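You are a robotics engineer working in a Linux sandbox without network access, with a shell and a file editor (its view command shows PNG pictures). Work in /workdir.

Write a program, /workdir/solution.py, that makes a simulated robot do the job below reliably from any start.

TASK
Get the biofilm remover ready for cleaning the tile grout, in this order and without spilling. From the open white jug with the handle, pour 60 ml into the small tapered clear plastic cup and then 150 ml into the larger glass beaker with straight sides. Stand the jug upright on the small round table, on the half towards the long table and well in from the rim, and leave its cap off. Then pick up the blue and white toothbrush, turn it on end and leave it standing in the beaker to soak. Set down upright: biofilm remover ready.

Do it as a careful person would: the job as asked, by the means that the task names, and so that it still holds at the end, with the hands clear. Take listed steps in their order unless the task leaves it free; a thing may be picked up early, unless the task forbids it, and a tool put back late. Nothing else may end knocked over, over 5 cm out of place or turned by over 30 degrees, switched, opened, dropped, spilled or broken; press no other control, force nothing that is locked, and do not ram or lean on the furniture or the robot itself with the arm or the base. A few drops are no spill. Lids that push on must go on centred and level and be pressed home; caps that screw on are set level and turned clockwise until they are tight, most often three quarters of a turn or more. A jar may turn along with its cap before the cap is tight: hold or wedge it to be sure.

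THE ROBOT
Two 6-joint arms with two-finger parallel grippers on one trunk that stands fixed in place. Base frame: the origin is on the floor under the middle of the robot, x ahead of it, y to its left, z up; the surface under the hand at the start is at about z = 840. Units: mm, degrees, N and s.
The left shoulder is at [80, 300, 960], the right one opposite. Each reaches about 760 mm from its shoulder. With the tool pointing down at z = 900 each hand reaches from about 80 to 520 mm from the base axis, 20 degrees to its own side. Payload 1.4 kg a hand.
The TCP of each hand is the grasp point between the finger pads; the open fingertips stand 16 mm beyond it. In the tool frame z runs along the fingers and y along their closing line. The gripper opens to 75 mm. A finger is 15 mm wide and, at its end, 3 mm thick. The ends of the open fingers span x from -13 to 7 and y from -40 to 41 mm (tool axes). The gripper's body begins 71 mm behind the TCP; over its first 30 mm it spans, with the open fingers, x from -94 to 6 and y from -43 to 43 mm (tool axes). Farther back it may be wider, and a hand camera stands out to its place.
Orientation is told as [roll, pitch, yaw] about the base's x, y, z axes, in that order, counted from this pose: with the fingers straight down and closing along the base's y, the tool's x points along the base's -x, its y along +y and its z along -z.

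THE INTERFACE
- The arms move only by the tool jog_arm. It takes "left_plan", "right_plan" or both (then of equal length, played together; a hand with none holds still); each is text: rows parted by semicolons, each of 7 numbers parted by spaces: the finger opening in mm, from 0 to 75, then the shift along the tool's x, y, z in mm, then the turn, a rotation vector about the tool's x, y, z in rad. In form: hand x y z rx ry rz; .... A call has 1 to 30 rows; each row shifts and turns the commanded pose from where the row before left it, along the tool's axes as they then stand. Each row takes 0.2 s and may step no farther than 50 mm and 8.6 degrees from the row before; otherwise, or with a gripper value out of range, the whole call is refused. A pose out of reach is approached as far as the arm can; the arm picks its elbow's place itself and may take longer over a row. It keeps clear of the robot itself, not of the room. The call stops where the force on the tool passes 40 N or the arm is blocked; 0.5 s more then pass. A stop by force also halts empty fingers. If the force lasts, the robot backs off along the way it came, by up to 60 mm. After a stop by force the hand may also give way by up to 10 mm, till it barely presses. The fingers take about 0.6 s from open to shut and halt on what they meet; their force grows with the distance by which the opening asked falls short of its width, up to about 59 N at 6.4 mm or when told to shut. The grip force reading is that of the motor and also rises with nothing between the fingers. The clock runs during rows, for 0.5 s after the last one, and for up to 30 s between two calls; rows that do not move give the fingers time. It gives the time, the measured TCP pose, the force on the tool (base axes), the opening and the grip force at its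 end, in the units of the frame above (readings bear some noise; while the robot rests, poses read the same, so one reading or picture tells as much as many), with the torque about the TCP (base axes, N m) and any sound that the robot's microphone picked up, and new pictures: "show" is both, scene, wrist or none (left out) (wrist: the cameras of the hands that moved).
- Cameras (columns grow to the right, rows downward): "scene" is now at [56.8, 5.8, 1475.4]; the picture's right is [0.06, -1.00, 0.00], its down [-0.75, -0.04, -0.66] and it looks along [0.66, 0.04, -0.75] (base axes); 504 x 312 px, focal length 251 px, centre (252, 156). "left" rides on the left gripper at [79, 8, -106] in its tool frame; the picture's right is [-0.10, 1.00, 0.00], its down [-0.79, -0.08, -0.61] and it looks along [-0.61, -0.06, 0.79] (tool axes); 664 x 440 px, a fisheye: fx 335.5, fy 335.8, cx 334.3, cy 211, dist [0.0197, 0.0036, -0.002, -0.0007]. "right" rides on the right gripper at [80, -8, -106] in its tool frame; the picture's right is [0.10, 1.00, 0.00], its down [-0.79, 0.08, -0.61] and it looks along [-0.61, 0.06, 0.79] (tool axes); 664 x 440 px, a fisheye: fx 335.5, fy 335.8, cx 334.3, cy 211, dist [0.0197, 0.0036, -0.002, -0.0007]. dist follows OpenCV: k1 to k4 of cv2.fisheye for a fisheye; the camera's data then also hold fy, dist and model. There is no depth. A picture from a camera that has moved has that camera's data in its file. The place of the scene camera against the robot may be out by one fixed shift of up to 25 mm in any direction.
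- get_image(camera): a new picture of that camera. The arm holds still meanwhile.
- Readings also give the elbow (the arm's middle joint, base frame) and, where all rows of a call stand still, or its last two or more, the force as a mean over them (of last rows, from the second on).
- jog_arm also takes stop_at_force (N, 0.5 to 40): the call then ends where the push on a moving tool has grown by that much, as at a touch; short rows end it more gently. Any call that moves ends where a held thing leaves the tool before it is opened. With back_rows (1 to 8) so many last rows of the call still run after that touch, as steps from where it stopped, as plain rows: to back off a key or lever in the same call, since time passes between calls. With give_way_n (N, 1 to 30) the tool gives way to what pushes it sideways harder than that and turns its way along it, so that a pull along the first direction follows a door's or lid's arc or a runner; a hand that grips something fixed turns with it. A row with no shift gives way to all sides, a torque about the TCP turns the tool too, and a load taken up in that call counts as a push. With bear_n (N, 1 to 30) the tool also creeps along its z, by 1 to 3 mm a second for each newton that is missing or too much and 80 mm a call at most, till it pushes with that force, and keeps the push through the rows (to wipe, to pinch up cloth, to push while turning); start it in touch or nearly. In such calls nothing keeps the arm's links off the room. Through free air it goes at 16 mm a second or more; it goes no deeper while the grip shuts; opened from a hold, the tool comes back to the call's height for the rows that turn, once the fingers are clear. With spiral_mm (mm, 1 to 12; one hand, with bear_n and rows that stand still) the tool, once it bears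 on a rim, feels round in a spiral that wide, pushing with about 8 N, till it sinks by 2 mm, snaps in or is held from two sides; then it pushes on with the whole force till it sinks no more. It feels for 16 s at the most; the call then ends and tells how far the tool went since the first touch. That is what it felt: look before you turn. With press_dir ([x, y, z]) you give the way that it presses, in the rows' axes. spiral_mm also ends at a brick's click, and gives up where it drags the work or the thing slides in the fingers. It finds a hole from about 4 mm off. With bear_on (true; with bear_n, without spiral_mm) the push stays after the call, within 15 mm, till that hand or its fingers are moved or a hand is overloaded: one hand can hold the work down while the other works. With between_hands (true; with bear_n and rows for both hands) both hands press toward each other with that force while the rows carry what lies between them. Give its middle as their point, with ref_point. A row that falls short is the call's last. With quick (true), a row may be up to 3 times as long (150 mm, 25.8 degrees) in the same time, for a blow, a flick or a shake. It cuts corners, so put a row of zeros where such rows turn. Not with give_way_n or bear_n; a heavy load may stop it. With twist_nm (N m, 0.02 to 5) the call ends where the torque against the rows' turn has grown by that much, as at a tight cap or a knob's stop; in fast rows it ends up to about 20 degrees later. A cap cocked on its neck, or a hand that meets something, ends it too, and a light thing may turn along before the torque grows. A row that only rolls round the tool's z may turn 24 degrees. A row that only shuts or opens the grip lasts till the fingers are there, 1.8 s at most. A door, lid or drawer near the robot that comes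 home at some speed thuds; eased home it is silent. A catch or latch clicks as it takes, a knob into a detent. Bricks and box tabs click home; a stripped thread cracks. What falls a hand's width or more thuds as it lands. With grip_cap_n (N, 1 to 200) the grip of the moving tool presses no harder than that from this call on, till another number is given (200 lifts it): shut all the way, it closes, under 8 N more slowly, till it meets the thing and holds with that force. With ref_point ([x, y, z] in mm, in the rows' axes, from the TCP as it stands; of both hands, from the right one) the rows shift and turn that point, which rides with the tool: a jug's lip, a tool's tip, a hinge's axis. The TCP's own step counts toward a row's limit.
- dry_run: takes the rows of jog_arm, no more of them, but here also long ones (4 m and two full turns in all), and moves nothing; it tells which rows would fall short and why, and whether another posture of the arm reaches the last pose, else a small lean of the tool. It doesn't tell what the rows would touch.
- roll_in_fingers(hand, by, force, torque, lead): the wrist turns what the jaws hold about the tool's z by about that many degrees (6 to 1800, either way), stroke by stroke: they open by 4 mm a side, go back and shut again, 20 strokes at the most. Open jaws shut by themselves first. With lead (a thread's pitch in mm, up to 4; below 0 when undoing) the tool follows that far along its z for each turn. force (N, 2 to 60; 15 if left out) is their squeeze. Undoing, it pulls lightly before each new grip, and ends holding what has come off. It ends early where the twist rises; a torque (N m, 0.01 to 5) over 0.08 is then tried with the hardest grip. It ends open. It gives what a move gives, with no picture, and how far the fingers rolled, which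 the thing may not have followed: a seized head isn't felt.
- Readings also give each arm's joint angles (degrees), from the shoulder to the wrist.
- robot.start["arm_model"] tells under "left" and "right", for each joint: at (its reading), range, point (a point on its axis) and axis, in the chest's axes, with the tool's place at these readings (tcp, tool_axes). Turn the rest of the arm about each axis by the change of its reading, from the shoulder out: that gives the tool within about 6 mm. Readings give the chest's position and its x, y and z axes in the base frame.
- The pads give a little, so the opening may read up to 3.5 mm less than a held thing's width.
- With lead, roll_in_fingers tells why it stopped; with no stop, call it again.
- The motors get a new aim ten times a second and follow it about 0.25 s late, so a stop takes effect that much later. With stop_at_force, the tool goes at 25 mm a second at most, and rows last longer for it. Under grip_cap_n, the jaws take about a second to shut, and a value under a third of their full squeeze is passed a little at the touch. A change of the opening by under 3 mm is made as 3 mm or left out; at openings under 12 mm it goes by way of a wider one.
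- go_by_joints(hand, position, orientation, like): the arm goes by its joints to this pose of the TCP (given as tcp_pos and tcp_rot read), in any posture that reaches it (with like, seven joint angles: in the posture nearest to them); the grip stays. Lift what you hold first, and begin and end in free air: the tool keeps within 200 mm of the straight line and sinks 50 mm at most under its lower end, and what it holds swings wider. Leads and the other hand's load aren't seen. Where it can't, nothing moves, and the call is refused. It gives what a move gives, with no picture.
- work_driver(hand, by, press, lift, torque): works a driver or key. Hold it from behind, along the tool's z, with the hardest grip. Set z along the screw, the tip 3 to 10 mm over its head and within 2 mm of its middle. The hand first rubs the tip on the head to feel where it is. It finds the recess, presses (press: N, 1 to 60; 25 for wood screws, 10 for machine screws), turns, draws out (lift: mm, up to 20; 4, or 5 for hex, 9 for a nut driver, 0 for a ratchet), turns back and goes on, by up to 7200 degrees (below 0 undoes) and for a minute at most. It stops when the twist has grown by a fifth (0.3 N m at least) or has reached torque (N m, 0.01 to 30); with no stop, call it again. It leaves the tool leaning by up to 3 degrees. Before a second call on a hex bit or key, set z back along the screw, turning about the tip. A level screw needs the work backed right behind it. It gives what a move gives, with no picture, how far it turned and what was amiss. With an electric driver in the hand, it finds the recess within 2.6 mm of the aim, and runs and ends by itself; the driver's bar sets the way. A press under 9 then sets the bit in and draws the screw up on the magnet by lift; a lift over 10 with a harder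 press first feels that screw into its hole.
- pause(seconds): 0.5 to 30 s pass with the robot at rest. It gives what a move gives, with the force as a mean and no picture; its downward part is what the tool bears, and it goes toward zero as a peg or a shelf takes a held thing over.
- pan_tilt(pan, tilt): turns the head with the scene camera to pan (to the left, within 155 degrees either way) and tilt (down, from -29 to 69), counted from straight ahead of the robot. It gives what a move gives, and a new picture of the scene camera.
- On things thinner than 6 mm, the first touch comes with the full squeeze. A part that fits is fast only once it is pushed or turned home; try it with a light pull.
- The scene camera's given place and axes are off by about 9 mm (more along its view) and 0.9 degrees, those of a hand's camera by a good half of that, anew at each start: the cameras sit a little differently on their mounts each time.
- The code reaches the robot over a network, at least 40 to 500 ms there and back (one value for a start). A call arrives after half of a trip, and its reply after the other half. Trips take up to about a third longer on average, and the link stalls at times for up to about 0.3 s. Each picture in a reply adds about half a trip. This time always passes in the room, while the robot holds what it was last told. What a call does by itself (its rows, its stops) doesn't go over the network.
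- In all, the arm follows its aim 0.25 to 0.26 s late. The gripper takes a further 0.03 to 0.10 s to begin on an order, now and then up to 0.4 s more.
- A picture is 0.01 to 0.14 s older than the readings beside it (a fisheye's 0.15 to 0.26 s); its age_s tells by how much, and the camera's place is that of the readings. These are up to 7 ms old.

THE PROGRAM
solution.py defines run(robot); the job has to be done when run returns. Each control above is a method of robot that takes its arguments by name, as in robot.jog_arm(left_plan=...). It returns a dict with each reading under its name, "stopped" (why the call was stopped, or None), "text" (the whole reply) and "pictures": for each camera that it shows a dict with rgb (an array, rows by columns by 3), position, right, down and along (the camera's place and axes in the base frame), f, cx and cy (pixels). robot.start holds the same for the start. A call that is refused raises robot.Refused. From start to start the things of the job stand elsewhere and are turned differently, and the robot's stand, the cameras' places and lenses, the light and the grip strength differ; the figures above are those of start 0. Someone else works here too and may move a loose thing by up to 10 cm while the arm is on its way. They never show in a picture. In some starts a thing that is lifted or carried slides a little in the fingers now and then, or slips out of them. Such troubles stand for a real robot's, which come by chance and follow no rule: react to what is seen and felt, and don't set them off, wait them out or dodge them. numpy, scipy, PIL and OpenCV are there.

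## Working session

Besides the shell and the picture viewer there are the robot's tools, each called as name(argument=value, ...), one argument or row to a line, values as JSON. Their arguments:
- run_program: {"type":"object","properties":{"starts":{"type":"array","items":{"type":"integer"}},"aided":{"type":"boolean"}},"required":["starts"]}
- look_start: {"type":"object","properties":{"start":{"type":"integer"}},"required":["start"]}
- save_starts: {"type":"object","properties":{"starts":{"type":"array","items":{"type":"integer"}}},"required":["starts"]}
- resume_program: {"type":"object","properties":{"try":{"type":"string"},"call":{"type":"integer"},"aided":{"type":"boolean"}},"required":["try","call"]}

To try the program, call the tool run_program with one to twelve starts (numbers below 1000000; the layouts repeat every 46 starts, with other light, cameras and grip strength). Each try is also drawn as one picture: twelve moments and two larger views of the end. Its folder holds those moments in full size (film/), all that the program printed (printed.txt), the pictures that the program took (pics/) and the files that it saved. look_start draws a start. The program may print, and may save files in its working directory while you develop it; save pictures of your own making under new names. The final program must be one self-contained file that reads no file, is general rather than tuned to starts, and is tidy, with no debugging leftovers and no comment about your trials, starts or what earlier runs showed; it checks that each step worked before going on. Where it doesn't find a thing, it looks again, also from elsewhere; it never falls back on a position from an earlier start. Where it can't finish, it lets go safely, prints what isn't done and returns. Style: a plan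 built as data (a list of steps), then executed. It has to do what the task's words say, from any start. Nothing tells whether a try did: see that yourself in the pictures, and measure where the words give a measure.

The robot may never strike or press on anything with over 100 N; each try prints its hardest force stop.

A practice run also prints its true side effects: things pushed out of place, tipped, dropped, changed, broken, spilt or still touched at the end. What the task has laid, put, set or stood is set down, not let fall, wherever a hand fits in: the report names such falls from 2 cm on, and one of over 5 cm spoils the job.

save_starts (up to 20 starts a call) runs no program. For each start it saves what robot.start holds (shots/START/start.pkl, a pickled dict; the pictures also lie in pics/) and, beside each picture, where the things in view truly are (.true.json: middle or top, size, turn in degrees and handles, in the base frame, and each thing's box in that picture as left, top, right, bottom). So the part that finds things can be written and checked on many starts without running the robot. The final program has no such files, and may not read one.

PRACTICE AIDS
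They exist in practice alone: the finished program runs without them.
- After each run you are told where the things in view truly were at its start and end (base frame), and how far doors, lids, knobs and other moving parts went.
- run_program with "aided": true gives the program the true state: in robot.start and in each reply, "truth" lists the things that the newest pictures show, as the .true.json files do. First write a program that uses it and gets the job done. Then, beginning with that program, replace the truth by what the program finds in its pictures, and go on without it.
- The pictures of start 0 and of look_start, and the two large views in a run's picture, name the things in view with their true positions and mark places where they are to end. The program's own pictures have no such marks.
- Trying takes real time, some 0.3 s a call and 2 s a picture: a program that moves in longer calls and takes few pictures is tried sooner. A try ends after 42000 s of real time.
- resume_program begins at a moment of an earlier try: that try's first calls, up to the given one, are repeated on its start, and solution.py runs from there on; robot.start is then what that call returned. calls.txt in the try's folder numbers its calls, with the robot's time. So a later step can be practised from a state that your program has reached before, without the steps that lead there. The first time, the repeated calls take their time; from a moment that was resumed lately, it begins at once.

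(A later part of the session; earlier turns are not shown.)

```bash
cd /workdir; sed -n 1,300p src/g_job.py
```

```text
# ---------------------------------------------------------------- the job

class Job:
    """The steps of the job, and what is known of the table and the things on it."""

    def __init__(self, robot):
        self.robot = robot
        self.left, self.right = Arm(robot, 'left'), Arm(robot, 'right')
        self.table, self.places = None, {}
        self.load, self.last_seen, self.side, self.brush_grip = None, None, 90.0, None
        self.poured = {'cup': 0.0, 'beaker': 0.0}

    # ------------------------------------------------------------ moving about and looking

    def posts(self, *without):
        posts = [post for name, pose in self.places.items() if name not in without for post in posts_of(name, pose)]
        if self.table is not None:
            posts += [(*place(self.table, [LONG_TABLE_EDGE + 230, y, 0])[:2], 160, 175) for y in range(500, 1200, 100)]
        return posts

    def travel(self, arm, goal, carried=np.zeros((0, 3))):
        busy = (self.right if arm is self.left else self.left).cloud()
        if arm is self.left and self.load:
            busy = np.vstack([busy, place(self.load.pose, JUG_CLOUD)])
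        if not arm.follow(plan_travel(arm.hand, arm.pose, goal, self.posts(), busy, carried)):
            raise Trouble('the %s arm met something on its way' % arm.hand)

    def look(self, arm):
        """A view from a hand, set right by the planks and the known things, whose places it brings up to date."""
        view = arm.picture()
        flat = level_by_planks(view, self.table, arm.doubt)
        shift, value = match(view, self.places, 40.0)
        if value > 0.6:
            view.pose = shifted(view.pose, shift)
        arm.learn(view)
        if flat and value > 0.6:
            arm.doubt = 2.2
            for name in [name for name in self.places if in_sight(view, name, self.places) > 0.6]:
                pose, value = nudge(view, THINGS[name], self.places[name], 6.0)
                if value > THINGS[name].sure:
                    self.places[name] = blend(self.places[name], pose, 0.6)
        if arm is self.right:
            self.shift_map(-arm.offset * [1, 1, 0], view)
        return view

    def shift_map(self, by, view):
        """Keeps the places in the terms of the right arm, which does the work."""
        self.table, view.pose = shifted(self.table, by), shifted(view.pose, by)
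        self.places = {name: shifted(pose, by) for name, pose in self.places.items()}
        for arm in (self.left, self.right):
            arm.offset = arm.offset + by

    def look_at(self, arm, target, azimuth, distance, slope):
        arm.opening = WIDE_OPEN
        self.travel(arm, plan_look(arm.hand, target, azimuth, distance, slope, self.posts()))
        return self.look(arm)

    def find(self, name, views, radius=None):
        """Searches pictures for a thing, all over the small table or so far round its last place."""
        thing, old = THINGS[name], self.places.get(name)
        spots = place(self.table, block((-OVAL[0], OVAL[0]), (-OVAL[1], OVAL[1]), (0, 0), thing.step)[::2])
        taken = [(x, y, 0.85 * r + 0.7 * thing.posts[0][1], 1) for x, y, r, high in self.posts(name) if high > 30]
        spots = spots[(inside(self.table, spots) > -15) & ~within(spots + UP / 2, taken)]
        headings = [0] if thing.round else np.arange(0, 360, 12)
        if radius:
            spots = np.vstack([spots[np.linalg.norm(spots - old[0], axis=1) < radius], old[0]])
            headings = [0] if thing.round else heading_of(old) + np.arange(-48, 49, 12)
        pose = search(views, thing, spots, headings, thing.step)[0]
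        value = max(likeness(view, thing, pose[0][None], pose[1][None], 1.0, True)[0] for view in views)
        if radius:
            near, near_value = nudge(views[-1], thing, old, 5.0)
            if near_value > max(thing.sure, 0.8 * value):
                pose, value = near, near_value
        if value > thing.sure:
            self.places[name] = pose
        return value > thing.sure

    def see(self, name, azimuth, distance, slope):
        """Finds a thing again with the right hand's camera; from other sides, then from afar, if need be."""
        target = self.places[name][0] + THINGS[name].posts[0][2] / 2.5 * UP
        for aside, farther, radius in ((0, 0, 125), (-30, 70, 160), (25, 70, None)):
            if self.find(name, [self.look_at(self.right, target, azimuth + aside, distance + farther, slope)], radius):
                return
        self.survey()

    def survey(self):
        """Finds the small table and the things on it."""
        for arm in (self.left, self.right):
            arm.opening = WIDE_OPEN
            if self.table is None:
                arm.follow([shifted(arm.pose, [-50, 0, 130])])
            self.travel(arm, PARK[arm.hand])
        for pan, tilt in ((-12, 42), (-24, 47), (2, 36)):
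            scene = View(self.robot.pan_tilt(pan=pan, tilt=tilt)['pictures']['scene'])
            table, value = find_table(scene)
            if value > 0.55:
                break
        else:
            raise Trouble('the small table was not found')
        self.table, self.places, views = table, {}, []
        for name in ('pail', 'jug', 'brush', 'cap'):
            self.find(name, [scene])
        for arm, x, y, azimuth in SURVEY:
            arm = getattr(self, arm)
            views.append(self.look_at(arm, place(self.table, [x, y, 40]), azimuth, 370, 36))
            if len(views) > 1:
                self.travel(arm, PARK[arm.hand])
                scene.pose = shifted(scene.pose, match(scene, self.places, 40.0)[0])
                missing = [name for name in THINGS if name not in self.places and not self.find(name, views + [scene])]
                if set(missing) <= {'cap'}:
                    return
        raise Trouble('the %s was not found' % missing[0])

    def close_look(self, name, point):
        """Sets the right arm's pose right against a point of a thing before it; False if that is not there."""
        arm, known = self.right, self.places[name]
        pose, value = locate(arm.picture(), THINGS[name], known, 24.0)
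        miss = place(known, point) - place(pose, point)
        if value < 0.7 * THINGS[name].sure or np.linalg.norm(miss) > 26:
            return False
        arm.offset = arm.offset + miss
        return True

    # ------------------------------------------------------------ the jug

    def choose_grips(self):
        """The grips on the jug from which both vessels are poured into well, the best first."""
        costs = []
        for grip in BODY_GRIPS:
            plans = [plan_pours(Site(self.places, grip), name, self.places[name][0]) for name in ('cup', 'beaker')]
            costs.append(sum(weight * (plan[0][0] if plan else 1000) for weight, plan in zip((1, 0.5), plans))
                         - 1.2 * grip[0][0] + 0.3 * grip[0][2])
        return [BODY_GRIPS[k] for k in np.argsort(costs) if costs[k] < min(costs) + 8]

    def see_jug(self):
        jug = self.places['jug']
        self.see('jug', radial(jug[0]) + np.clip(wrap(heading_of(jug) - radial(jug[0])), -30, 30), 310, 29)

    def twist_jug(self, body):
        """Takes the standing jug by its neck and turns it on the table."""
        arm = self.right
        grip, way = plan_twist(self.places['jug'], body, self.posts('jug'), self.table)
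        pose = compose(self.places['jug'], grip)
        arm.opening = NECK_OPENING
        self.travel(arm, backed(pose, 50))
        arm.settle(backed(pose, 50))
        if not self.close_look('jug', NECK):
            return
        arm.shift([pose])
        arm.settle(pose)
        arm.grip(0, grip_cap_n=200)
        if 25 < arm.width < 42:
            held = compose(invert(self.places['jug']), arm.pose)
            arm.shift([compose(jug, held) for jug in way[1:]])
            self.places['jug'] = flat_on_table(compose(arm.pose, invert(held)))
            arm.follow([arm.pose])
        arm.grip(NECK_OPENING + 6)
        arm.follow([backed(arm.pose, 50)], 15)

    def grasp_jug(self, grip):
        arm, jug = self.right, self.places['jug']

        def behind(distance):
            return shifted(compose(jug, grip), -distance * jug[1][:, 0])

        outside = grip[0][0] + 63.5 + 16
        self.travel(arm, shifted(behind(outside + 55), 22 * UP))
        for away, high in ((40, 10), (14, 0)):
            arm.shift([shifted(behind(outside + away), high * UP)])
            arm.settle(shifted(behind(outside + away), high * UP))
            if not self.close_look('jug', [-63.5, 0, 115]):
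                return False
        arm.settle(behind(outside + 14), 1.5)
        arm.shift([behind(0)])
        arm.grip(0, grip_cap_n=200)
        self.load = Load(arm, grip)
        if not (56 < arm.width < 65 and self.see_load()):
            self.leave_jug()
        return self.load is not None

    def see_load(self, view=None):
        """Looks how the jug sits in the hand; False if it cannot be told."""
        load, view = self.load, view or self.right.picture(fingers=False)
        jug, value = in_hand(view, load.pose, load.grip[0])
        if value > 0.35:
            load.grip = compose(invert(jug), self.right.pose)
        return value > 0.35

    def leave_jug(self):
        arm = self.right
        arm.grip(WIDE_OPEN)
        back = -unit(arm.pose[1][:, 2] * [1, 1, 0])
        start, self.load = shifted(arm.pose, arm.command[0] - arm.read[0]), None
        arm.follow([shifted(start, 80 * back + 4 * UP), shifted(start, 105 * back + 30 * UP)], 15)

    def take_jug(self):
        if self.load:
            return
        grips = None
        for _ in range(9):
            self.see_jug()
            grips = grips or self.choose_grips()
            grip = next((grip for grip in grips if can_take(self.places['jug'], grip, self.posts('jug'))), None)
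            if grip is None:
                self.twist_jug(grips[0])
            elif self.grasp_jug(grip):
                self.carry([upright(shifted(self.places.pop('jug'), 38 * UP), 90)])
                return
        raise Trouble('the jug could not be picked up')

    def carry(self, way):
        for stance in way:
            self.bring(stance)
            self.see_load()

    def bring(self, stance):
        self.last_seen = self.load.pose
        if not self.load.move(stance.pose()):
            raise Trouble('the jug met something on its way')

    def stance(self, side):
        """The held jug's stance, taken as tipping to a side."""
        lip, rot = place(self.load.pose, lip_on_jug(side)), self.load.pose[1]
        axis = rot @ towards(side + 90)
        return Stance(lip, wrap(bearing(axis) - 90 - side), side, math.degrees(math.acos(min(1.0, rot[2, 2]))))

    def straighten(self, stance):
        """Draws the tilted jug back from a vessel and brings it upright."""
        site, ahead, goals = Site(self.places, self.load.grip), radial(stance.lip), [beside(stance)]
        for back in (130, 180, 80, 230):
            for swing in (0, -12, 12):
                lip = ARM_BASE['right'] + rz(swing) @ (stance.lip - back * towards(ahead) - ARM_BASE['right'])
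                goals.append(Stance(lip, 0.5 * (stance.heading + ahead), stance.side, 0.0))
        for goal in goals:
            way = site.carry(stance, goal)
            if way:
                return self.carry(way)
        raise Trouble('there is no way back from the pour')

    def way_to(self, site, stance):
        """Stances that take the jug to a tilted one, upright for as long as there is room."""
        start = self.stance(stance.side)
        legs = [site.carry(start, beside(stance)), site.carry(beside(stance), stance)]
        if all(legs):
            return legs[0][:-1] + [max(legs[0][-1], legs[1][0], key=lambda s: s.lip[2])] + legs[1][1:]
        return site.carry(start, stance)

    def watch(self, name, busy):
        """Brings the left hand to where it sees into a vessel, clear of the busy points."""
        for _ in range(3):
            vessel = self.places[name][0]
            self.travel(self.left, plan_watch(posts_of(name, self.places[name])[0], busy, self.posts()))
            if self.find(name, [self.look(self.left)], 125):
                return
            if not self.find(name, [self.look_at(self.left, vessel + 30 * UP, -45, 340, 36)]):
                break
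        raise Trouble('the %s was not found again' % name)

    def prepare(self, name):
        """Plans a pour and the way to it, and sets the left hand to watch it."""
        for _ in range(3):
            site, vessel = Site(self.places, self.load.grip), self.places[name][0]
            plans = ((pour, self.way_to(site, pour.poised())) for _, pour in plan_pours(site, name, vessel)[:20])
            pour, way = next((plan for plan in plans if plan[1]), (None, None))
            if pour is None:
                raise Trouble('there is no way to pour into the ' + name)
            self.watch(name, np.vstack([np.vstack([place(stance.pose(), JUG_CLOUD),
                                                   arm_cloud('right', compose(stance.pose(), site.grip))])
                                        for stance in pour.stances() + way]))
            moved = self.places[name][0] - vessel
            if np.linalg.norm(moved) < 12:
                return Pour(Site(self.places, self.load.grip), name, pour.spot + moved, pour.heading, pour.side), way
        raise Trouble('the %s does not stay in its place' % name)

    def sight_lip(self, pour, doubt):
        """Corrects the right arm's pose by where both hands' cameras see the jug against the vessel."""
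        arm, vessel, sightings = self.right, THINGS[pour.name], []
        own, watch = arm.picture(fingers=False), self.left.picture()
        self.see_load(own)
        jug, known, lip = self.load.pose, self.places[pour.name], lip_on_jug(pour.side)
        pose, value = nudge(watch, vessel, known, 4.0)
        if value < 0.8 * vessel.sure:
            raise Trouble('the %s has left its place' % pour.name)
        watch.pose = shifted(watch.pose, known[0] - pose[0])
        self.left.offset = self.left.offset + known[0] - pose[0]
        seen, value = locate(watch, THINGS['jug'], jug, 2.5 * doubt, 2.0)
        if value > 0.7 * THINGS['jug'].sure:
            sightings.append((place(seen, lip) - place(jug, lip), place(jug, lip) - watch.pose[0], 2.0, 8.0))
        else:
            seen = jug
        own.cover('right', arm.width)
        own.blind(own.project(place(jug, JUG_BODY)))
        share = np.mean(lookup(own.open, own.project(place(known, vessel.outline(own.pose[0] - known[0])[:, :3]))))
        if share > 0.25:
            pose, value = locate(own, vessel, known, 2.5 * doubt)
            if value > vessel.sure * share:
                middle = [0, 0, 0.7 * vessel.height]
                sightings.append((place(known, middle) - place(pose, middle), place(known, middle) - own.pose[0], 3.5, 20.0))
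```

```bash
cd /workdir; sed -n 301,530p src/g_job.py; cat dev/mk.sh dev/hooks.py dev/log1.py dev/dry.py dev/aid2.py
```

```text
        if not sightings:
            raise Trouble('the jug is not seen over the ' + pour.name)
        rot, shift = blend(jug, seen, 0.7)[1], fuse(sightings, doubt)
        arm.correct(compose((place(jug, lip) + shift - rot @ lip, rot), self.load.grip))
        return watch

    def pour(self, name, amount):
        self.take_jug()
        pour, way = self.prepare(name)
        self.side = pour.side
        self.carry(way[:-1])
        for stance, doubt in ((way[-1], 12.0), (pour.poised(), 5.0), (pour.at(pour.onset - 10), 5.0)):
            self.bring(stance)
            watch = self.sight_lip(pour, doubt)
        self.dose(pour, amount, watch)
        self.bring(pour.poised())
        self.straighten(pour.poised())

    def stand_jug(self):
        for _ in range(3):
            self.take_jug()
            self.travel(self.left, PARK['left'])
            load, site = self.load, Site(self.places, self.load.grip)
            spots = zip(range(12), plan_stand(load.grip, self.posts(), self.table, self.places['brush']))
            plans = ((jug, site.carry(self.stance(90), upright(jug, 90))) for _, jug in spots)
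            jug, way = next((plan for plan in plans if plan[1]), (None, None))
            if jug is None:
                raise Trouble('there is no place to stand the jug')
            self.carry(way)
            self.set_down(jug)
            self.see_jug()
            foot = self.places['jug'][0]
            if place(invert(self.table), foot)[0] > -45 and inside(self.table, foot) > 75:
                return
        raise Trouble('the jug does not stand where it should')

    def set_down(self, jug):
        load = self.load
        for high, borne in ((30, 1.0), (12, 1.0), (-8, 1.0), (-3, 0.5), (0, 0.0)):
            self.last_seen = load.pose
            load.move(shifted(jug, high * UP), borne)
        self.right.jump(self.right.read)
        self.places['jug'] = flat_on_table(load.pose)
        self.leave_jug()

    # ------------------------------------------------------------ the toothbrush

    def grasp_brush(self, grip):
        arm = self.right
        arm.opening = BRUSH_OPENING
        above = shifted(compose(self.places['brush'], grip), 45 * UP)
        self.travel(arm, above)
        arm.settle(above)
        expected = self.places['brush'][0]
        if not self.find('brush', [self.look(arm)], 40) or np.linalg.norm(self.places['brush'][0] - expected) > 28:
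            return False
        pose = compose(self.places['brush'], grip)
        arm.shift([shifted(pose, 12 * UP)])
        arm.settle(shifted(pose, 12 * UP))
        arm.shift([shifted(pose, -14 * UP)], 6)
        arm.grip(0, grip_cap_n=25)
        held = compose(invert(self.places['brush']), arm.pose)
        self.brush_grip = (np.array([held[0][0], grip[0][1], grip[0][2]]), grip[1])
        away = 12 * unit((pose[0] - self.places['beaker'][0]) * [1, 1, 0])
        arm.follow([shifted(pose, 10 * UP + away / 2), shifted(pose, 45 * UP + away)], 12)
        if 7 < arm.width < 22:
            del self.places['brush']
            return True
        self.brush_grip = None
        arm.grip(BRUSH_OPENING)
        return False

    def lay_brush(self):
        arm, grip = self.right, self.brush_grip
        brush = plan_relay(grip, self.posts(), self.table)
        pose = compose(brush, grip)
        self.travel(arm, shifted(pose, 45 * UP), place(invert(grip), BRUSH_CLOUD))
        arm.follow([shifted(pose, -8 * UP)], 8)
        self.places['brush'], self.brush_grip = brush, None
        arm.grip(BRUSH_OPENING)
        arm.follow([shifted(pose, 50 * UP)], 12)

    def take_brush(self):
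        if self.brush_grip is not None:
            return
        for _ in range(6):
            self.see('brush', radial(self.places['brush'][0]), 260, 48)
            brush, posts = self.places['brush'], self.posts('brush')
            grip = first_grip(brush, UPENDING_GRIPS, posts, 8)
            if grip is not None:
                if self.grasp_brush(grip):
                    return
            else:
                grip = first_grip(brush, MOVING_GRIPS, posts, 10)
                if grip is None:
                    raise Trouble('the toothbrush is out of reach')
                if self.grasp_brush(grip):
                    self.lay_brush()
        raise Trouble('the toothbrush could not be picked up')

    def sight_brush(self):
        """Corrects the toothbrush's place in the hand by where the left hand's camera sees it."""
        view, brush = self.left.picture(), compose(self.right.pose, invert(self.brush_grip))
        seen, value = locate(view, THINGS['brush'], brush, 32.0, 4.0)
        if value < 0.6 * THINGS['brush'].sure:
            return False
        tip = place(brush, BRUSH_TIP)
        self.right.offset = self.right.offset + fuse([(place(seen, BRUSH_TIP) - tip, tip - view.pose[0], 3.0, 12.0)], 15.0)
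        return True

    def brush_stands(self):
        """Whether the left hand's camera sees the toothbrush's blue grip over the beaker."""
        view, beaker = self.left.picture(), self.places['beaker'][0]
        poses = [head_down(beaker - out * towards(azimuth) + 3 * UP, azimuth, lean)
                 for azimuth in range(0, 360, 6) for out, lean in ((28, 32), (14, 25), (0, 18))]
        grips = np.array([place(pose, block((-70, -30), (0, 0), (4, 4), 5)[::4]) for pose in poses])
        return lookup(blur(view.field('blue'), 2.5), view.project(grips)).mean(1).max() > 0.3

    def soak_brush(self):
        self.take_brush()
        arm, grip, beaker = self.right, self.brush_grip, self.places['beaker'][0]
        azimuth = plan_dip(beaker, grip, self.posts())

        def at(high, lean=0.0):
            return compose(head_down(self.places['beaker'][0] + high * UP, azimuth, lean), grip)

        busy = np.vstack([arm_cloud('right', shifted(at(high), -back * towards(azimuth)))
                          for high in (0, 120) for back in (0, 80)])
        self.watch('beaker', busy)
        self.travel(arm, shifted(at(135), -50 * towards(azimuth)), place(invert(grip), BRUSH_CLOUD))
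        arm.follow([at(122)], 15)
        for high in (122, 116):
            arm.settle(at(high))
            self.sight_brush()
        if not 7 < arm.width < 22:
            raise Dropped()
        arm.settle(at(116))
        arm.shift([at(50)])
        arm.settle(at(50))
        arm.shift([at(8), at(-6, 8)], 8)
        self.brush_grip = None
        arm.grip(BRUSH_OPENING + 12)
        arm.follow([shifted(at(10, 4), -70 * towards(azimuth))], 12)
        if not self.brush_stands():
            raise Trouble('the toothbrush does not stand in the beaker')

    # ------------------------------------------------------------ the end, and setbacks

    def park(self):
        for arm in (self.right, self.left):
            self.travel(arm, PARK[arm.hand])

    def let_go(self):
        """Takes the hand away from what has slipped out of it."""
        arm = self.right
        arm.wait(1.0)
        arm.command = arm.read
        if self.load:
            self.places['jug'] = (on_table(place(self.last_seen, JUG_MASS_CENTRE)), rz(heading_of(self.last_seen)))
            arm.grip(WIDE_OPEN)
            arm.follow([shifted(arm.pose, 20 * UP - 100 * unit(arm.pose[1][:, 2] * [1, 1, 0]))], 15)
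        self.load, self.brush_grip = None, None

    def put_down(self):
        """Sets down whatever the right hand holds: in a free place, or else where it is."""
        try:
            if self.load:
                if self.stance(self.side).tilt > 15:
                    self.straighten(self.stance(self.side))
                self.stand_jug()
            elif self.brush_grip is not None:
                self.lay_brush()
        except Dropped:
            self.let_go()
        except Trouble:
            if self.load:
                self.set_down(beside(self.stance(self.side)).pose())

    def attempt(self, step, arguments):
        """Does a step; after a slip or other trouble it frees the hand, looks over the table and tries again."""
        troubles = 0
        for retry in range(6):
            try:
                if retry:
                    self.survey()
                return step(self, *arguments)
            except Dropped:
                self.let_go()
            except Trouble:
                troubles += 1
                self.put_down()
                if troubles > 2:
                    raise
        raise Trouble('things keep slipping from the hand')


# Views of the small table: the hand, the point of the table that it looks at and the azimuth it looks along.
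SURVEY = [('left', 60, 110, -60), ('left', 60, 110, -25), ('right', 0, 0, 25), ('left', 0, 0, -45), ('right', 0, 0, 55)]

PLAN = [
    ('look over the table', Job.survey, ()),
    ('pick up the jug', Job.take_jug, ()),
    ('pour 60 ml into the cup', Job.pour, ('cup', 60.0)),
    ('pour 150 ml into the beaker', Job.pour, ('beaker', 150.0)),
    ('stand the jug on the small table', Job.stand_jug, ()),
    ('pick up the toothbrush', Job.take_brush, ()),
    ('stand the toothbrush in the beaker', Job.soak_brush, ()),
    ('take the hands clear', Job.park, ()),
]


def run(robot):
    job = Job(robot)
    for index, (words, step, arguments) in enumerate(PLAN):
        try:
            job.attempt(step, arguments)
        except (Trouble, Dropped, robot.Refused) as trouble:
            print('Stopped: %s. Not done: %s.' % (trouble, '; '.join(words for words, _, _ in PLAN[index:])))
            with contextlib.suppress(Trouble, Dropped, robot.Refused):
                job.put_down()
                job.park()
            return
    print('Biofilm remover ready: about %(cup).0f ml in the cup, %(beaker).0f ml in the beaker.' % job.poured)
#!/bin/bash
# mk.sh WATCHDOG extra.py...   builds solution.py with dev hooks
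cd /workdir; W=$1; shift
(cat src/[a-z]_*.py; echo; echo "WATCHDOG=$W"; cat dev/hooks.py; for f in "$@"; do cat dev/$f; done) > solution.py


# ======================= development hooks (never in the final program)
import os, sys, time, pickle, threading, traceback
_wd=threading.Timer(WATCHDOG,lambda: os._exit(3)); _wd.daemon=True; _wd.start()
_T0=time.time(); _LOG=open('log.txt','w'); _REC=[]
np.set_printoptions(precision=1,suppress=True,linewidth=200)
def print(*a):
    _LOG.write(' '.join(str(x) for x in a)+' @%d\n'%(time.time()-_T0)); _LOG.flush()
TRUE=dict(pail=None,jug='biofilm remover jug',beaker='lab beaker',cup='dosing cup',brush='toothbrush',cap='jug cap')
class Spy:
    def __init__(s,robot):
        s._r=robot; s.start=robot.start; s.Refused=robot.Refused; s.n=0; s.truth={}; s.seen={}; s.eat(robot.start); s.job=None; pickle.dump(robot.start,open('start.pkl','wb'))
    def eat(s,r):
        for t in r.get('truth') or []: s.truth[t['name']]=t; s.seen[t['name']]=s.n
    def __getattr__(s,name):
        f=getattr(s._r,name)
        def call(**k):
            s.n+=1
            assert s.n<1500
            try: r=f(**k)
            except s.Refused as e:
                _REC.append(dict(n=s.n,call=name,args=k,refused=str(e),stack=[])); print('%3d REFUSED'%s.n,name,e,k if name!='jog_arm' else ''); raise
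            s.eat(r); s.last=r
            st=[x.name for x in traceback.extract_stack()[:-1] if x.name not in('<module>','call','run','_run')][-5:]
            rec={kk:v for kk,v in r.items() if kk not in('pictures','text')}; rec.update(n=s.n,call=name,args=k,stack=st,real=time.time()-_T0)
            j=s.job
            if j is not None: rec.update(places=dict(j.places),table=j.table,fix={a.hand:(a.offset,a.twist) for a in(j.left,j.right)},grip=j.load and j.load.grip,brush_grip=j.brush_grip,tag=getattr(j,'tag',None))
            _REC.append(rec)
            if s.n%4==0: s.dump()
            h=k.get('hand') or k.get('camera') or ('left' if 'left_plan' in k else 'right'); h=h if h!='scene' else 'right'
            if 'time_s' not in r: print('%3d %s %s'%(s.n,name,k),'/'.join(st[-4:])); return r
            print('%3d t=%.1f %s %s'%(s.n,r['time_s'],name,h),'/'.join(st[-3:]),r[h+'_tcp_pos'],'w',r[h+'_width'],'F',r[h+'_force'],('STOPPED '+str(r['stopped'])) if r.get('stopped') else '')
            return r
        return call
    def dump(s): pickle.dump(_REC,open('rec.pkl','wb'))
def true_pose(spy,name):
    if name=='pail': return on_table(np.array(spy.truth['pail handle']['pivot'])),rz(0)
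    t=spy.truth[TRUE[name]]
    return on_table(t['centre']),rz(t['yaw']+180*(name=='jug'))
def true_jug(spy,R0):
    t=spy.truth[TRUE['jug']]; c=np.array(t['centre']); hv=np.array(t['handles'][0])-c
    def res(w):
        R=turn(w)@R0
        return np.r_[R@[-28.5,0,84]-hv,1.5*wrap(bearing(-R[:,0])-t['yaw']),1.5*(math.degrees(math.acos(min(1,R[2,2])))-t['tilt'])]
    R=turn(least_squares(res,np.zeros(3)+1e-2).x)@R0
    return c-R@[0,0,98],R
_init=Job.__init__
def _init2(s,robot): _init(s,robot); robot.job=s
Job.__init__=_init2
_move=Load.move
def _move2(s,jug,borne=1.0):
    try: return _move(s,jug,borne)
    finally:
        p=s.pose; print('      load err',p[0]-jug[0],turn_of(p[1]@jug[1].T),'dq',joints('right',s.arm.read)[0]-joints('right',s.arm.as_read(compose(jug,s.grip)))[0],'borne',borne)
Load.move=_move2
_run=run
def run(robot):
    spy=Spy(robot)
    try: _run(spy)
    except BaseException: print('## EXC',traceback.format_exc())
    finally: spy.dump(); print('## END')
# logging of perception against the truth (where aided)
_J=[]; _i4=Job.__init__
def _init4(s,robot): _i4(s,robot); _J.append(s)
Job.__init__=_init4
def _name(t): return [k for k,v in THINGS.items() if v is t][0]
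def _err(name,pose):
    try: t=true_pose(_J[0].robot,name)
    except Exception: return ''
    return 'err %s %s'%((pose[0]-t[0])[:2],'' if THINGS[name].round else '%.0f'%wrap(heading_of(pose)-heading_of(t)))
def _wrap(name,say,owner=None):
    f=getattr(owner,name) if owner else globals()[name]
    def g(*a,**k):
        t=time.process_time(); r=f(*a,**k)
        try: print('      .',name,say(r,*a,**k),'cpu %.1f'%(time.process_time()-t))
        except Exception as e: print('      .',name,'log failed',repr(e))
        return r
    setattr(owner,name,g) if owner else globals().__setitem__(name,g)
_wrap('find_table',lambda r,v:'%s %.0f %.2f'%(r[0][0],heading_of(r[0]),r[1]))
_wrap('level_by_planks',lambda r,v,t,d:'%.2f turn %s shift %s'%(r,turn_of(v.pose[1]@v.reported[1].T),v.pose[0]-v.reported[0]))
_wrap('match',lambda r,*a:'%s %.2f'%r)
_wrap('nudge',lambda r,v,t,p,d:'%s %.2f moved %s %s'%(_name(t),r[1],(r[0][0]-p[0])[:2],_err(_name(t),r[0])))
_wrap('search',lambda r,v,t,*a:'%s %.2f %s'%(_name(t),r[1],_err(_name(t),r[0])))
_wrap('locate',lambda r,v,t,p,*a:'%s %.2f moved %s turn %s'%(_name(t),r[1],r[0][0]-p[0],'' if t.round else turn_of(r[0][1]@p[1].T)))
_wrap('in_hand',lambda r,v,j,c:'%.2f moved %s turn %s'%(r[1],place(invert(j),place(r[0],c))-c,turn_of(j[1].T@r[0][1])))
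_wrap('fuse',lambda r,s,d:'%s from %s'%(r,[x[0] for x in s]))
_wrap('find',lambda r,s,n,*a:'%s %s %s'%(n,r,_err(n,s.places[n]) if r else ''),Job)
_wrap('close_look',lambda r,s,*a:'%s offset %s'%(r,s.right.offset),Job)
_wrap('brush_stands',lambda r,s:r,Job)
def _lip(r,s,pour,doubt):
    if not s.robot.truth: return ''
    t=true_jug(s.robot,s.load.pose[1]); b=s.load.pose; l=lip_on_jug(pour.side); v=true_pose(s.robot,pour.name)[0]
    return '## LIP %s true lip-vessel %s believed-true %s tilt %.1f true %.1f turn err %s'%(pour.name,place(t,l)-v,place(b,l)-s.places[pour.name][0]-place(t,l)+v,s.stance(pour.side).tilt,math.degrees(math.acos(t[1][2,2])),turn_of(b[1]@t[1].T))
_wrap('sight_lip',_lip,Job)
_wrap('prepare',lambda r,s,n:'## PLAN %s side %d heading %.0f lip z %.0f onset %.1f grip %s'%(n,r[0].side,r[0].heading,r[0].lip[2]-TABLE,r[0].onset,s.load.grip[0]),Job)
_att=Job.attempt
def _att2(s,step,args): print('##',step.__name__,args); return _att(s,step,args)
Job.attempt=_att2
_ti=Trouble.__init__
def _ti2(s,*a): _ti(s,*a); print('## TROUBLE',*a)
Trouble.__init__=_ti2
def _di(s,*a): print('## DROPPED')
Dropped.__init__=_di
# no pouring: tilts are kept at 50 degrees or less
Job.dose=lambda s,*a: None
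_br=Job.bring
def _br2(s,stance):
    if stance.tilt>50: stance=s._pour.at(50.0)
    _br(s,stance)
Job.bring=_br2
_pr=Job.prepare
def _pr2(s,name): r=_pr(s,name); s._pour=r[0]; return r
Job.prepare=_pr2
# perception replaced by truth: for the mock only
def _find(s,name,views,radius=None): s.places[name]=true_pose(s.robot,name); return True
def _find_table(v): return (true_pose(SPY[0],'beaker')[0]+[72,-228,0],rz(45)),1.0
SPY=[]; _i3=Job.__init__
def _init3(s,robot): _i3(s,robot); SPY.append(robot)
Job.__init__=_init3; Job.find=_find; find_table=_find_table
match=lambda v,p,r:(np.zeros(3),0.0); level_by_planks=lambda *a:0.0
Job.close_look=lambda s,*a: True
in_hand=lambda v,jug,c:(jug,1.0)
nudge=lambda v,t,p,d:(p,1.0); locate=lambda v,t,p,*a:(p,1.0)
Job.brush_stands=lambda s: True
Job.dose=lambda s,pour,amount,watch: [s.bring(x) for x in pour.stances()[1:]]
```

```bash
cd /workdir; cat dev/lg.sh; ls runs | tail -12; grep -n '##' runs/025_start2/log.txt | cut -c1-200; n=$(grep -n '## take_brush' runs/025_start2/log.txt | cut -d: -f1); tail -n +$n runs/025_start2/log.txt | cut -c1-170 | head -150
```

```text
#!/bin/bash
# lg.sh RUN FROM TO : compact log between call numbers
awk -v a=$2 -v b=$3 '{ if ($1 ~ /^[0-9]+$/) n=$1; if (n>=a && n<=b) print }' /workdir/runs/$1/log.txt | sed -E 's/ cpu [0-9.]+//; s/ @[0-9]+$//; s/^ +//; s/jog_arm //; s/\/follow\/play//; s/\/play//; s/get_image \{.camera.: .([a-z]+).\}/IMG \1/; s/ F \[[^]]*\]//; s/\[ +/[/g; s/  +/ /g; s/level_by_planks/planks/' | grep -v "^load err" | cut -c1-${4:-150}
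024_start15
024_start2
024_start3
024_start5
024_start8
024_start9
025_start12
025_start19
025_start2
025_start26
025_start31
025_start8
1:## survey () @0
37:## take_jug () @45
170:## pour ('cup', 60.0) @236
183:      . prepare ## PLAN cup side 70 heading 0 lip z 104 onset 69.1 grip [-19.    1.9 129.8] cpu 1.4 @246
217:      . sight_lip ## LIP cup true lip-vessel [  9.1   0.2 178.9] believed-true [ 0.7 -1.5  2.5] tilt 44.4 true 45.2 turn err [ 0.3 -1.5 -2.3] cpu 0.5 @286
227:      . sight_lip ## LIP cup true lip-vessel [  4.8  -3.8 168.7] believed-true [-1.6 -1.3  0.9] tilt 44.4 true 45.1 turn err [ 0.2 -1.4 -2.2] cpu 0.5 @294
237:      . sight_lip ## LIP cup true lip-vessel [  1.1   0.3 167.6] believed-true [-0.3 -0.7  2.8] tilt 49.3 true 50.2 turn err [ 0.7 -0.6 -1.3] cpu 0.5 @302
256:## pour ('beaker', 150.0) @328
268:      . prepare ## PLAN beaker side 90 heading 23 lip z 116 onset 78.4 grip [-18.3   2.4 131.4] cpu 2.2 @341
294:      . sight_lip ## LIP beaker true lip-vessel [  8.8   4.8 196.6] believed-true [-6.3 -4.9 17.5] tilt 43.9 true 44.8 turn err [ 1.2 -0.7 -0.7] cpu 0.8 @371
304:      . sight_lip ## LIP beaker true lip-vessel [  5.1   5.9 154.5] believed-true [-1.4 -3.7 11. ] tilt 43.9 true 45.0 turn err [1.1 0.  0.9] cpu 0.7 @379
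314:      . sight_lip ## LIP beaker true lip-vessel [  2.3   5.  163.2] believed-true [-0.5 -4.7  9.1] tilt 50.0 true 50.8 turn err [0.4 1.  1.9] cpu 0.8 @386
333:## stand_jug () @408
368:## take_brush () @454
444:## soak_brush () @562
473:## park () @626
477:## END @636
## take_brush () @454
153 t=207.3 jog_arm right travel/follow/play [470.8, -118.8, 953.2] w 75.0 F [-5.8, -2.7, -0.4]  @458
154 get_image {'camera': 'right'} see/look_at/look/picture @459
      . level_by_planks 0.96 turn [-0.2 -0.3 -2.9] shift [-3.1  5.4 -1.6] cpu 0.2 @459
      . match [-0.1 -0.3  0. ] 1.90 cpu 0.2 @459
      . nudge brush 1.49 moved [3.2 4.5] err [ 1.5 -2.6] -1 cpu 0.0 @459
      . nudge cap 0.53 moved [-21.2  13.8] err [-27.7   7.2]  cpu 0.0 @459
      . nudge beaker 0.46 moved [ 0.8 -2. ] err [ 4.6 -2.8]  cpu 0.0 @459
      . nudge cup 0.19 moved [11.6  4.8] err [14.6 -3.5]  cpu 0.0 @459
      . search brush 1.49 err [ 1.7 -2.1] -1 cpu 0.2 @460
      . nudge brush 1.49 moved [1.3 1.8] err [ 1.6 -2.3] -1 cpu 0.0 @460
      . find brush True err [ 1.6 -2.3] -1 cpu 0.3 @460
155 t=209.8 jog_arm right travel/follow/play [571.0, -68.5, 906.5] w 37.8 F [-14.1, -4.8, -2.7]  @464
156 t=210.7 jog_arm right grasp_brush/settle/play [572.5, -68.8, 903.9] w 37.8 F [-6.7, -1.3, -1.4]  @465
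157 get_image {'camera': 'right'} take_brush/grasp_brush/look/picture @467
      . level_by_planks 0.75 turn [ 4.7 -0.5  0.6] shift [ 0.5 -5.1  5.3] cpu 0.2 @467
      . match [-31.5  -3.4   0. ] 0.81 cpu 0.1 @467
      . nudge brush 0.83 moved [-2.6 -3.7] err [-12.   24.1] -4 cpu 0.0 @467
      . nudge cup 0.17 moved [-7.1 20.3] err [-4.1 12.3]  cpu 0.0 @467
      . nudge jug 0.41 moved [ 2.6 -1.9] err [ 4.1 -8.9] -4 cpu 0.0 @467
      . search brush 1.03 err [20.3 12.3] -0 cpu 0.2 @467
      . nudge brush 0.83 moved [-0.9 -1.2] err [19.6 27.8] -4 cpu 0.0 @467
      . find brush True err [19.6 27.8] -4 cpu 0.2 @467
158 t=213.3 jog_arm right travel/follow/play [502.8, -111.4, 933.3] w 75.0 F [10.9, 4.7, 2.1]  @472
159 get_image {'camera': 'right'} see/look_at/look/picture @473
      . level_by_planks 0.92 turn [-0.3 -0.4 -2.9] shift [-2.7  5.6 -4.1] cpu 0.2 @473
      . match [13.4 23.5  0. ] 0.51 cpu 0.1 @473
      . search brush 1.54 err [ 0.  -3.8] -2 cpu 0.2 @473
      . nudge brush 1.24 moved [-11.  -20.9] err [8.5 6.9] -2 cpu 0.0 @473
      . find brush True err [8.5 6.9] -2 cpu 0.2 @473
160 t=216.0 jog_arm right travel/follow/play [574.4, -101.7, 909.0] w 37.8 F [-1.0, -0.3, 0.2]  @477
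161 t=216.9 jog_arm right grasp_brush/settle/play [575.8, -100.7, 907.6] w 37.8 F [-8.3, -1.8, -0.9]  @479
162 t=217.8 jog_arm right grasp_brush/settle/play [576.7, -100.0, 904.3] w 37.8 F [5.5, 1.7, 2.6]  @481
163 get_image {'camera': 'right'} take_brush/grasp_brush/look/picture @483
      . level_by_planks 0.87 turn [ 0.   1.7 -2.2] shift [-2.2  2.6  7.2] cpu 0.2 @483
      . match [4.6 6.8 0. ] 0.89 cpu 0.1 @483
      . nudge brush 1.05 moved [2.8 2.8] err [11.3  9.7] -2 cpu 0.0 @483
      . nudge jug 0.52 moved [-16.5  -1.3] err [16.4 -3.8] -8 cpu 0.0 @483
      . search brush 1.05 err [6.3 2.5] -2 cpu 0.2 @483
      . nudge brush 1.05 moved [0.9 0.8] err [6.5 2.6] -2 cpu 0.0 @483
      . find brush True err [6.5 2.6] -2 cpu 0.2 @483
164 t=220.1 jog_arm right shift/follow/play [575.5, -103.0, 857.6] w 38.1 F [-4.0, 0.2, 0.8]  @488
165 t=221.0 jog_arm right grasp_brush/settle/play [575.0, -104.5, 858.3] w 37.8 F [4.5, 3.1, -1.3]  @490
166 t=221.9 jog_arm right grasp_brush/settle/play [574.3, -107.2, 864.7] w 37.8 F [6.6, 2.4, 0.3]  @491
167 t=223.4 jog_arm right shift/follow/play [574.8, -105.6, 857.8] w 37.8 F [-7.4, -1.1, 1.3]  @496
168 t=226.1 jog_arm right grasp_brush/grip/play [578.7, -107.4, 857.4] w 13.2 F [-1.0, -0.2, 0.1]  @502
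169 t=227.8 jog_arm right grasp_brush/follow/play [563.6, -113.0, 889.1] w 13.2 F [5.0, 2.1, -0.7]  @506
170 t=234.1 jog_arm right travel/follow/play [516.7, -314.6, 901.1] w 13.2 F [-11.2, -0.9, -3.3]  @519
171 t=236.0 jog_arm right lay_brush/follow/play [519.7, -314.8, 855.9] w 13.2 F [0.5, 1.1, 3.2]  @523
172 t=237.5 jog_arm right lay_brush/grip/play [528.8, -314.9, 856.9] w 38.1 F [4.8, 0.4, 3.5]  @525
173 t=239.0 jog_arm right lay_brush/follow/play [515.6, -314.7, 896.7] w 38.1 F [-4.9, -1.0, -2.5]  @527
174 t=242.7 jog_arm right travel/follow/play [448.5, -297.1, 952.9] w 75.0 F [5.8, 0.1, 2.3]  @534
175 get_image {'camera': 'right'} see/look_at/look/picture @536
      . level_by_planks 0.86 turn [-0.2 -0.3 -2.6] shift [-0.7  5.2 -1.8] cpu 0.3 @536
      . match [3.4 2.6 0. ] 0.99 cpu 0.2 @536
      . nudge cap 0.53 moved [-3.2 -0.1] err [ 4.5 -1.5]  cpu 0.0 @536
      . nudge beaker 0.44 moved [-20.7   6. ] err [10.4  0.9]  cpu 0.0 @536
      . nudge brush 1.47 moved [7.6 9.1] err [2.7 1.6] -1 cpu 0.0 @537
      . search brush 1.47 err [-0.8 -1.1] -1 cpu 0.3 @537
      . nudge brush 1.47 moved [3.  3.7] err [-0.8 -1. ] -1 cpu 0.0 @537
      . find brush True err [-0.8 -1. ] -1 cpu 0.4 @537
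176 t=247.7 jog_arm right travel/follow/play [522.5, -332.6, 905.9] w 39.8 F [-11.6, 3.9, -1.7]  @543
177 t=248.6 jog_arm right grasp_brush/settle/play [523.4, -332.6, 904.6] w 39.8 F [-7.7, 1.7, -0.4]  @544
178 get_image {'camera': 'right'} take_brush/grasp_brush/look/picture @546
      . level_by_planks 0.84 turn [-0.5 -0.  -2.6] shift [ 2.8  1.7 -1.7] cpu 0.2 @546
      . match [ 4. -4.  0.] 1.09 cpu 0.1 @546
      . nudge cap 0.70 moved [-3.1 -2.5] err [-0.8 -6.6]  cpu 0.0 @546
      . nudge brush 1.26 moved [ 0.9 -3.2] err [ 0.1 -4.2] -1 cpu 0.0 @546
      . search brush 1.26 err [-4.   0.1] -1 cpu 0.2 @546
      . nudge brush 1.25 moved [ 0.4 -1.5] err [-3.9 -0.4] -1 cpu 0.0 @546
      . find brush True err [-3.9 -0.4] -1 cpu 0.2 @546
179 t=251.0 jog_arm right shift/follow/play [522.2, -331.4, 873.3] w 39.8 F [-9.4, 1.9, 0.3]  @549
180 t=251.9 jog_arm right grasp_brush/settle/play [519.8, -331.1, 869.0] w 39.8 F [-4.0, 0.7, -0.4]  @550
181 t=253.4 jog_arm right shift/follow/play [522.3, -331.2, 857.5] w 39.8 F [5.4, -1.4, 7.1]  @552
182 t=256.5 jog_arm right grasp_brush/grip/play [516.6, -330.3, 857.2] w 14.6 F [2.9, -2.5, 7.0]  @557
183 t=258.2 jog_arm right grasp_brush/follow/play [513.4, -339.7, 895.2] w 14.3 F [-3.7, 2.0, -2.9]  @562
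## soak_brush () @562
184 t=262.6 jog_arm left travel/follow/play [561.2, 87.9, 958.8] w 75.0 F [-11.0, 3.1, -2.8]  @573
185 get_image {'camera': 'left'} soak_brush/watch/look/picture @574
      . level_by_planks 0.71 turn [-0.4 -3.5 -0.5] shift [21.6 -4.2  2. ] cpu 0.2 @575
      . match [-4.9 -0.6  0. ] 1.59 cpu 0.2 @575
      . nudge pail 0.37 moved [-3.1  3. ] err [ 15.7 -11.2]  cpu 0.0 @575
      . nudge cap 0.53 moved [-12.8  73.8] err [-16.3  72.2]  cpu 0.0 @575
      . nudge beaker 0.38 moved [ 5.4 -8.6] err [16.7 -8.7]  cpu 0.0 @575
      . nudge cup 0.20 moved [-15.    3.7] err [ 7.4 -6.3]  cpu 0.0 @575
      . nudge jug 0.72 moved [-2.5  4.9] err [ 7.6 -2.9] -1 cpu 0.0 @575
      . search beaker 0.39 err [16.7 -8.7]  cpu 0.2 @575
      . nudge beaker 0.38 moved [ 2.2 -3.4] err [16.7 -8.7]  cpu 0.0 @575
      . find beaker True err [16.7 -8.7]  cpu 0.3 @575
186 t=270.6 jog_arm right travel/follow/play [568.6, -74.6, 1118.0] w 14.3 F [-8.1, -2.9, -3.5]  @593
187 t=271.7 jog_arm right travel/follow/play [616.5, -52.2, 1097.7] w 14.3 F [-9.1, -3.8, -3.2]  @596
188 t=272.9 jog_arm right soak_brush/follow/play [659.6, -22.9, 1090.6] w 14.3 F [-12.9, -4.9, -3.3]  @599
189 t=273.8 jog_arm right soak_brush/settle/play [661.4, -20.9, 1086.7] w 14.3 F [-9.6, -4.8, -2.7]  @601
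190 get_image {'camera': 'left'} attempt/soak_brush/sight_brush/picture @602
      . locate brush 0.30 moved [12.4 -9.8 16.6] turn [ 1.4 -3.  -2.3] cpu 0.2 @603
191 t=275.2 jog_arm right soak_brush/settle/play [661.8, -20.4, 1087.5] w 14.3 F [-1.6, -1.7, 0.8]  @605
192 t=276.1 jog_arm right soak_brush/settle/play [661.8, -21.2, 1081.6] w 14.3 F [-6.9, -3.8, -0.7]  @607
193 get_image {'camera': 'left'} attempt/soak_brush/sight_brush/picture @609
      . locate brush 0.34 moved [ 37.2 -35.8 -12.9] turn [5.3 0.  3.3] cpu 0.2 @609
194 t=278.2 jog_arm right shift/follow/play [662.3, -19.4, 1016.0] w 14.3 F [-2.6, -1.3, 2.5]  @613
195 t=280.5 jog_arm right shift/follow/play [678.2, -9.8, 970.4] w 14.3 F [-11.5, -6.3, 0.4]  @619
196 t=282.0 jog_arm right soak_brush/grip/play [677.8, -9.8, 969.8] w 50.1 F [-4.9, -3.2, 0.3]  @622
197 t=283.9 jog_arm right soak_brush/follow/play [612.9, -55.9, 969.7] w 50.1 F [7.3, 3.3, -0.8]  @625
198 get_image {'camera': 'left'} soak_brush/g/brush_stands/picture @626
      . brush_stands True cpu 0.0 @626
## park () @626
199 t=289.3 jog_arm right travel/follow/play [252.9, -520.5, 1030.0] w 50.1 F [-0.1, -0.3, -0.4]  @633
200 t=292.6 jog_arm left travel/follow/play [287.6, 385.3, 1025.7] w 75.0 F [5.0, 0.7, 1.9]  @636
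Biofilm remover ready: about 0 ml in the cup, 0 ml in the beaker. @636
## END @636
```

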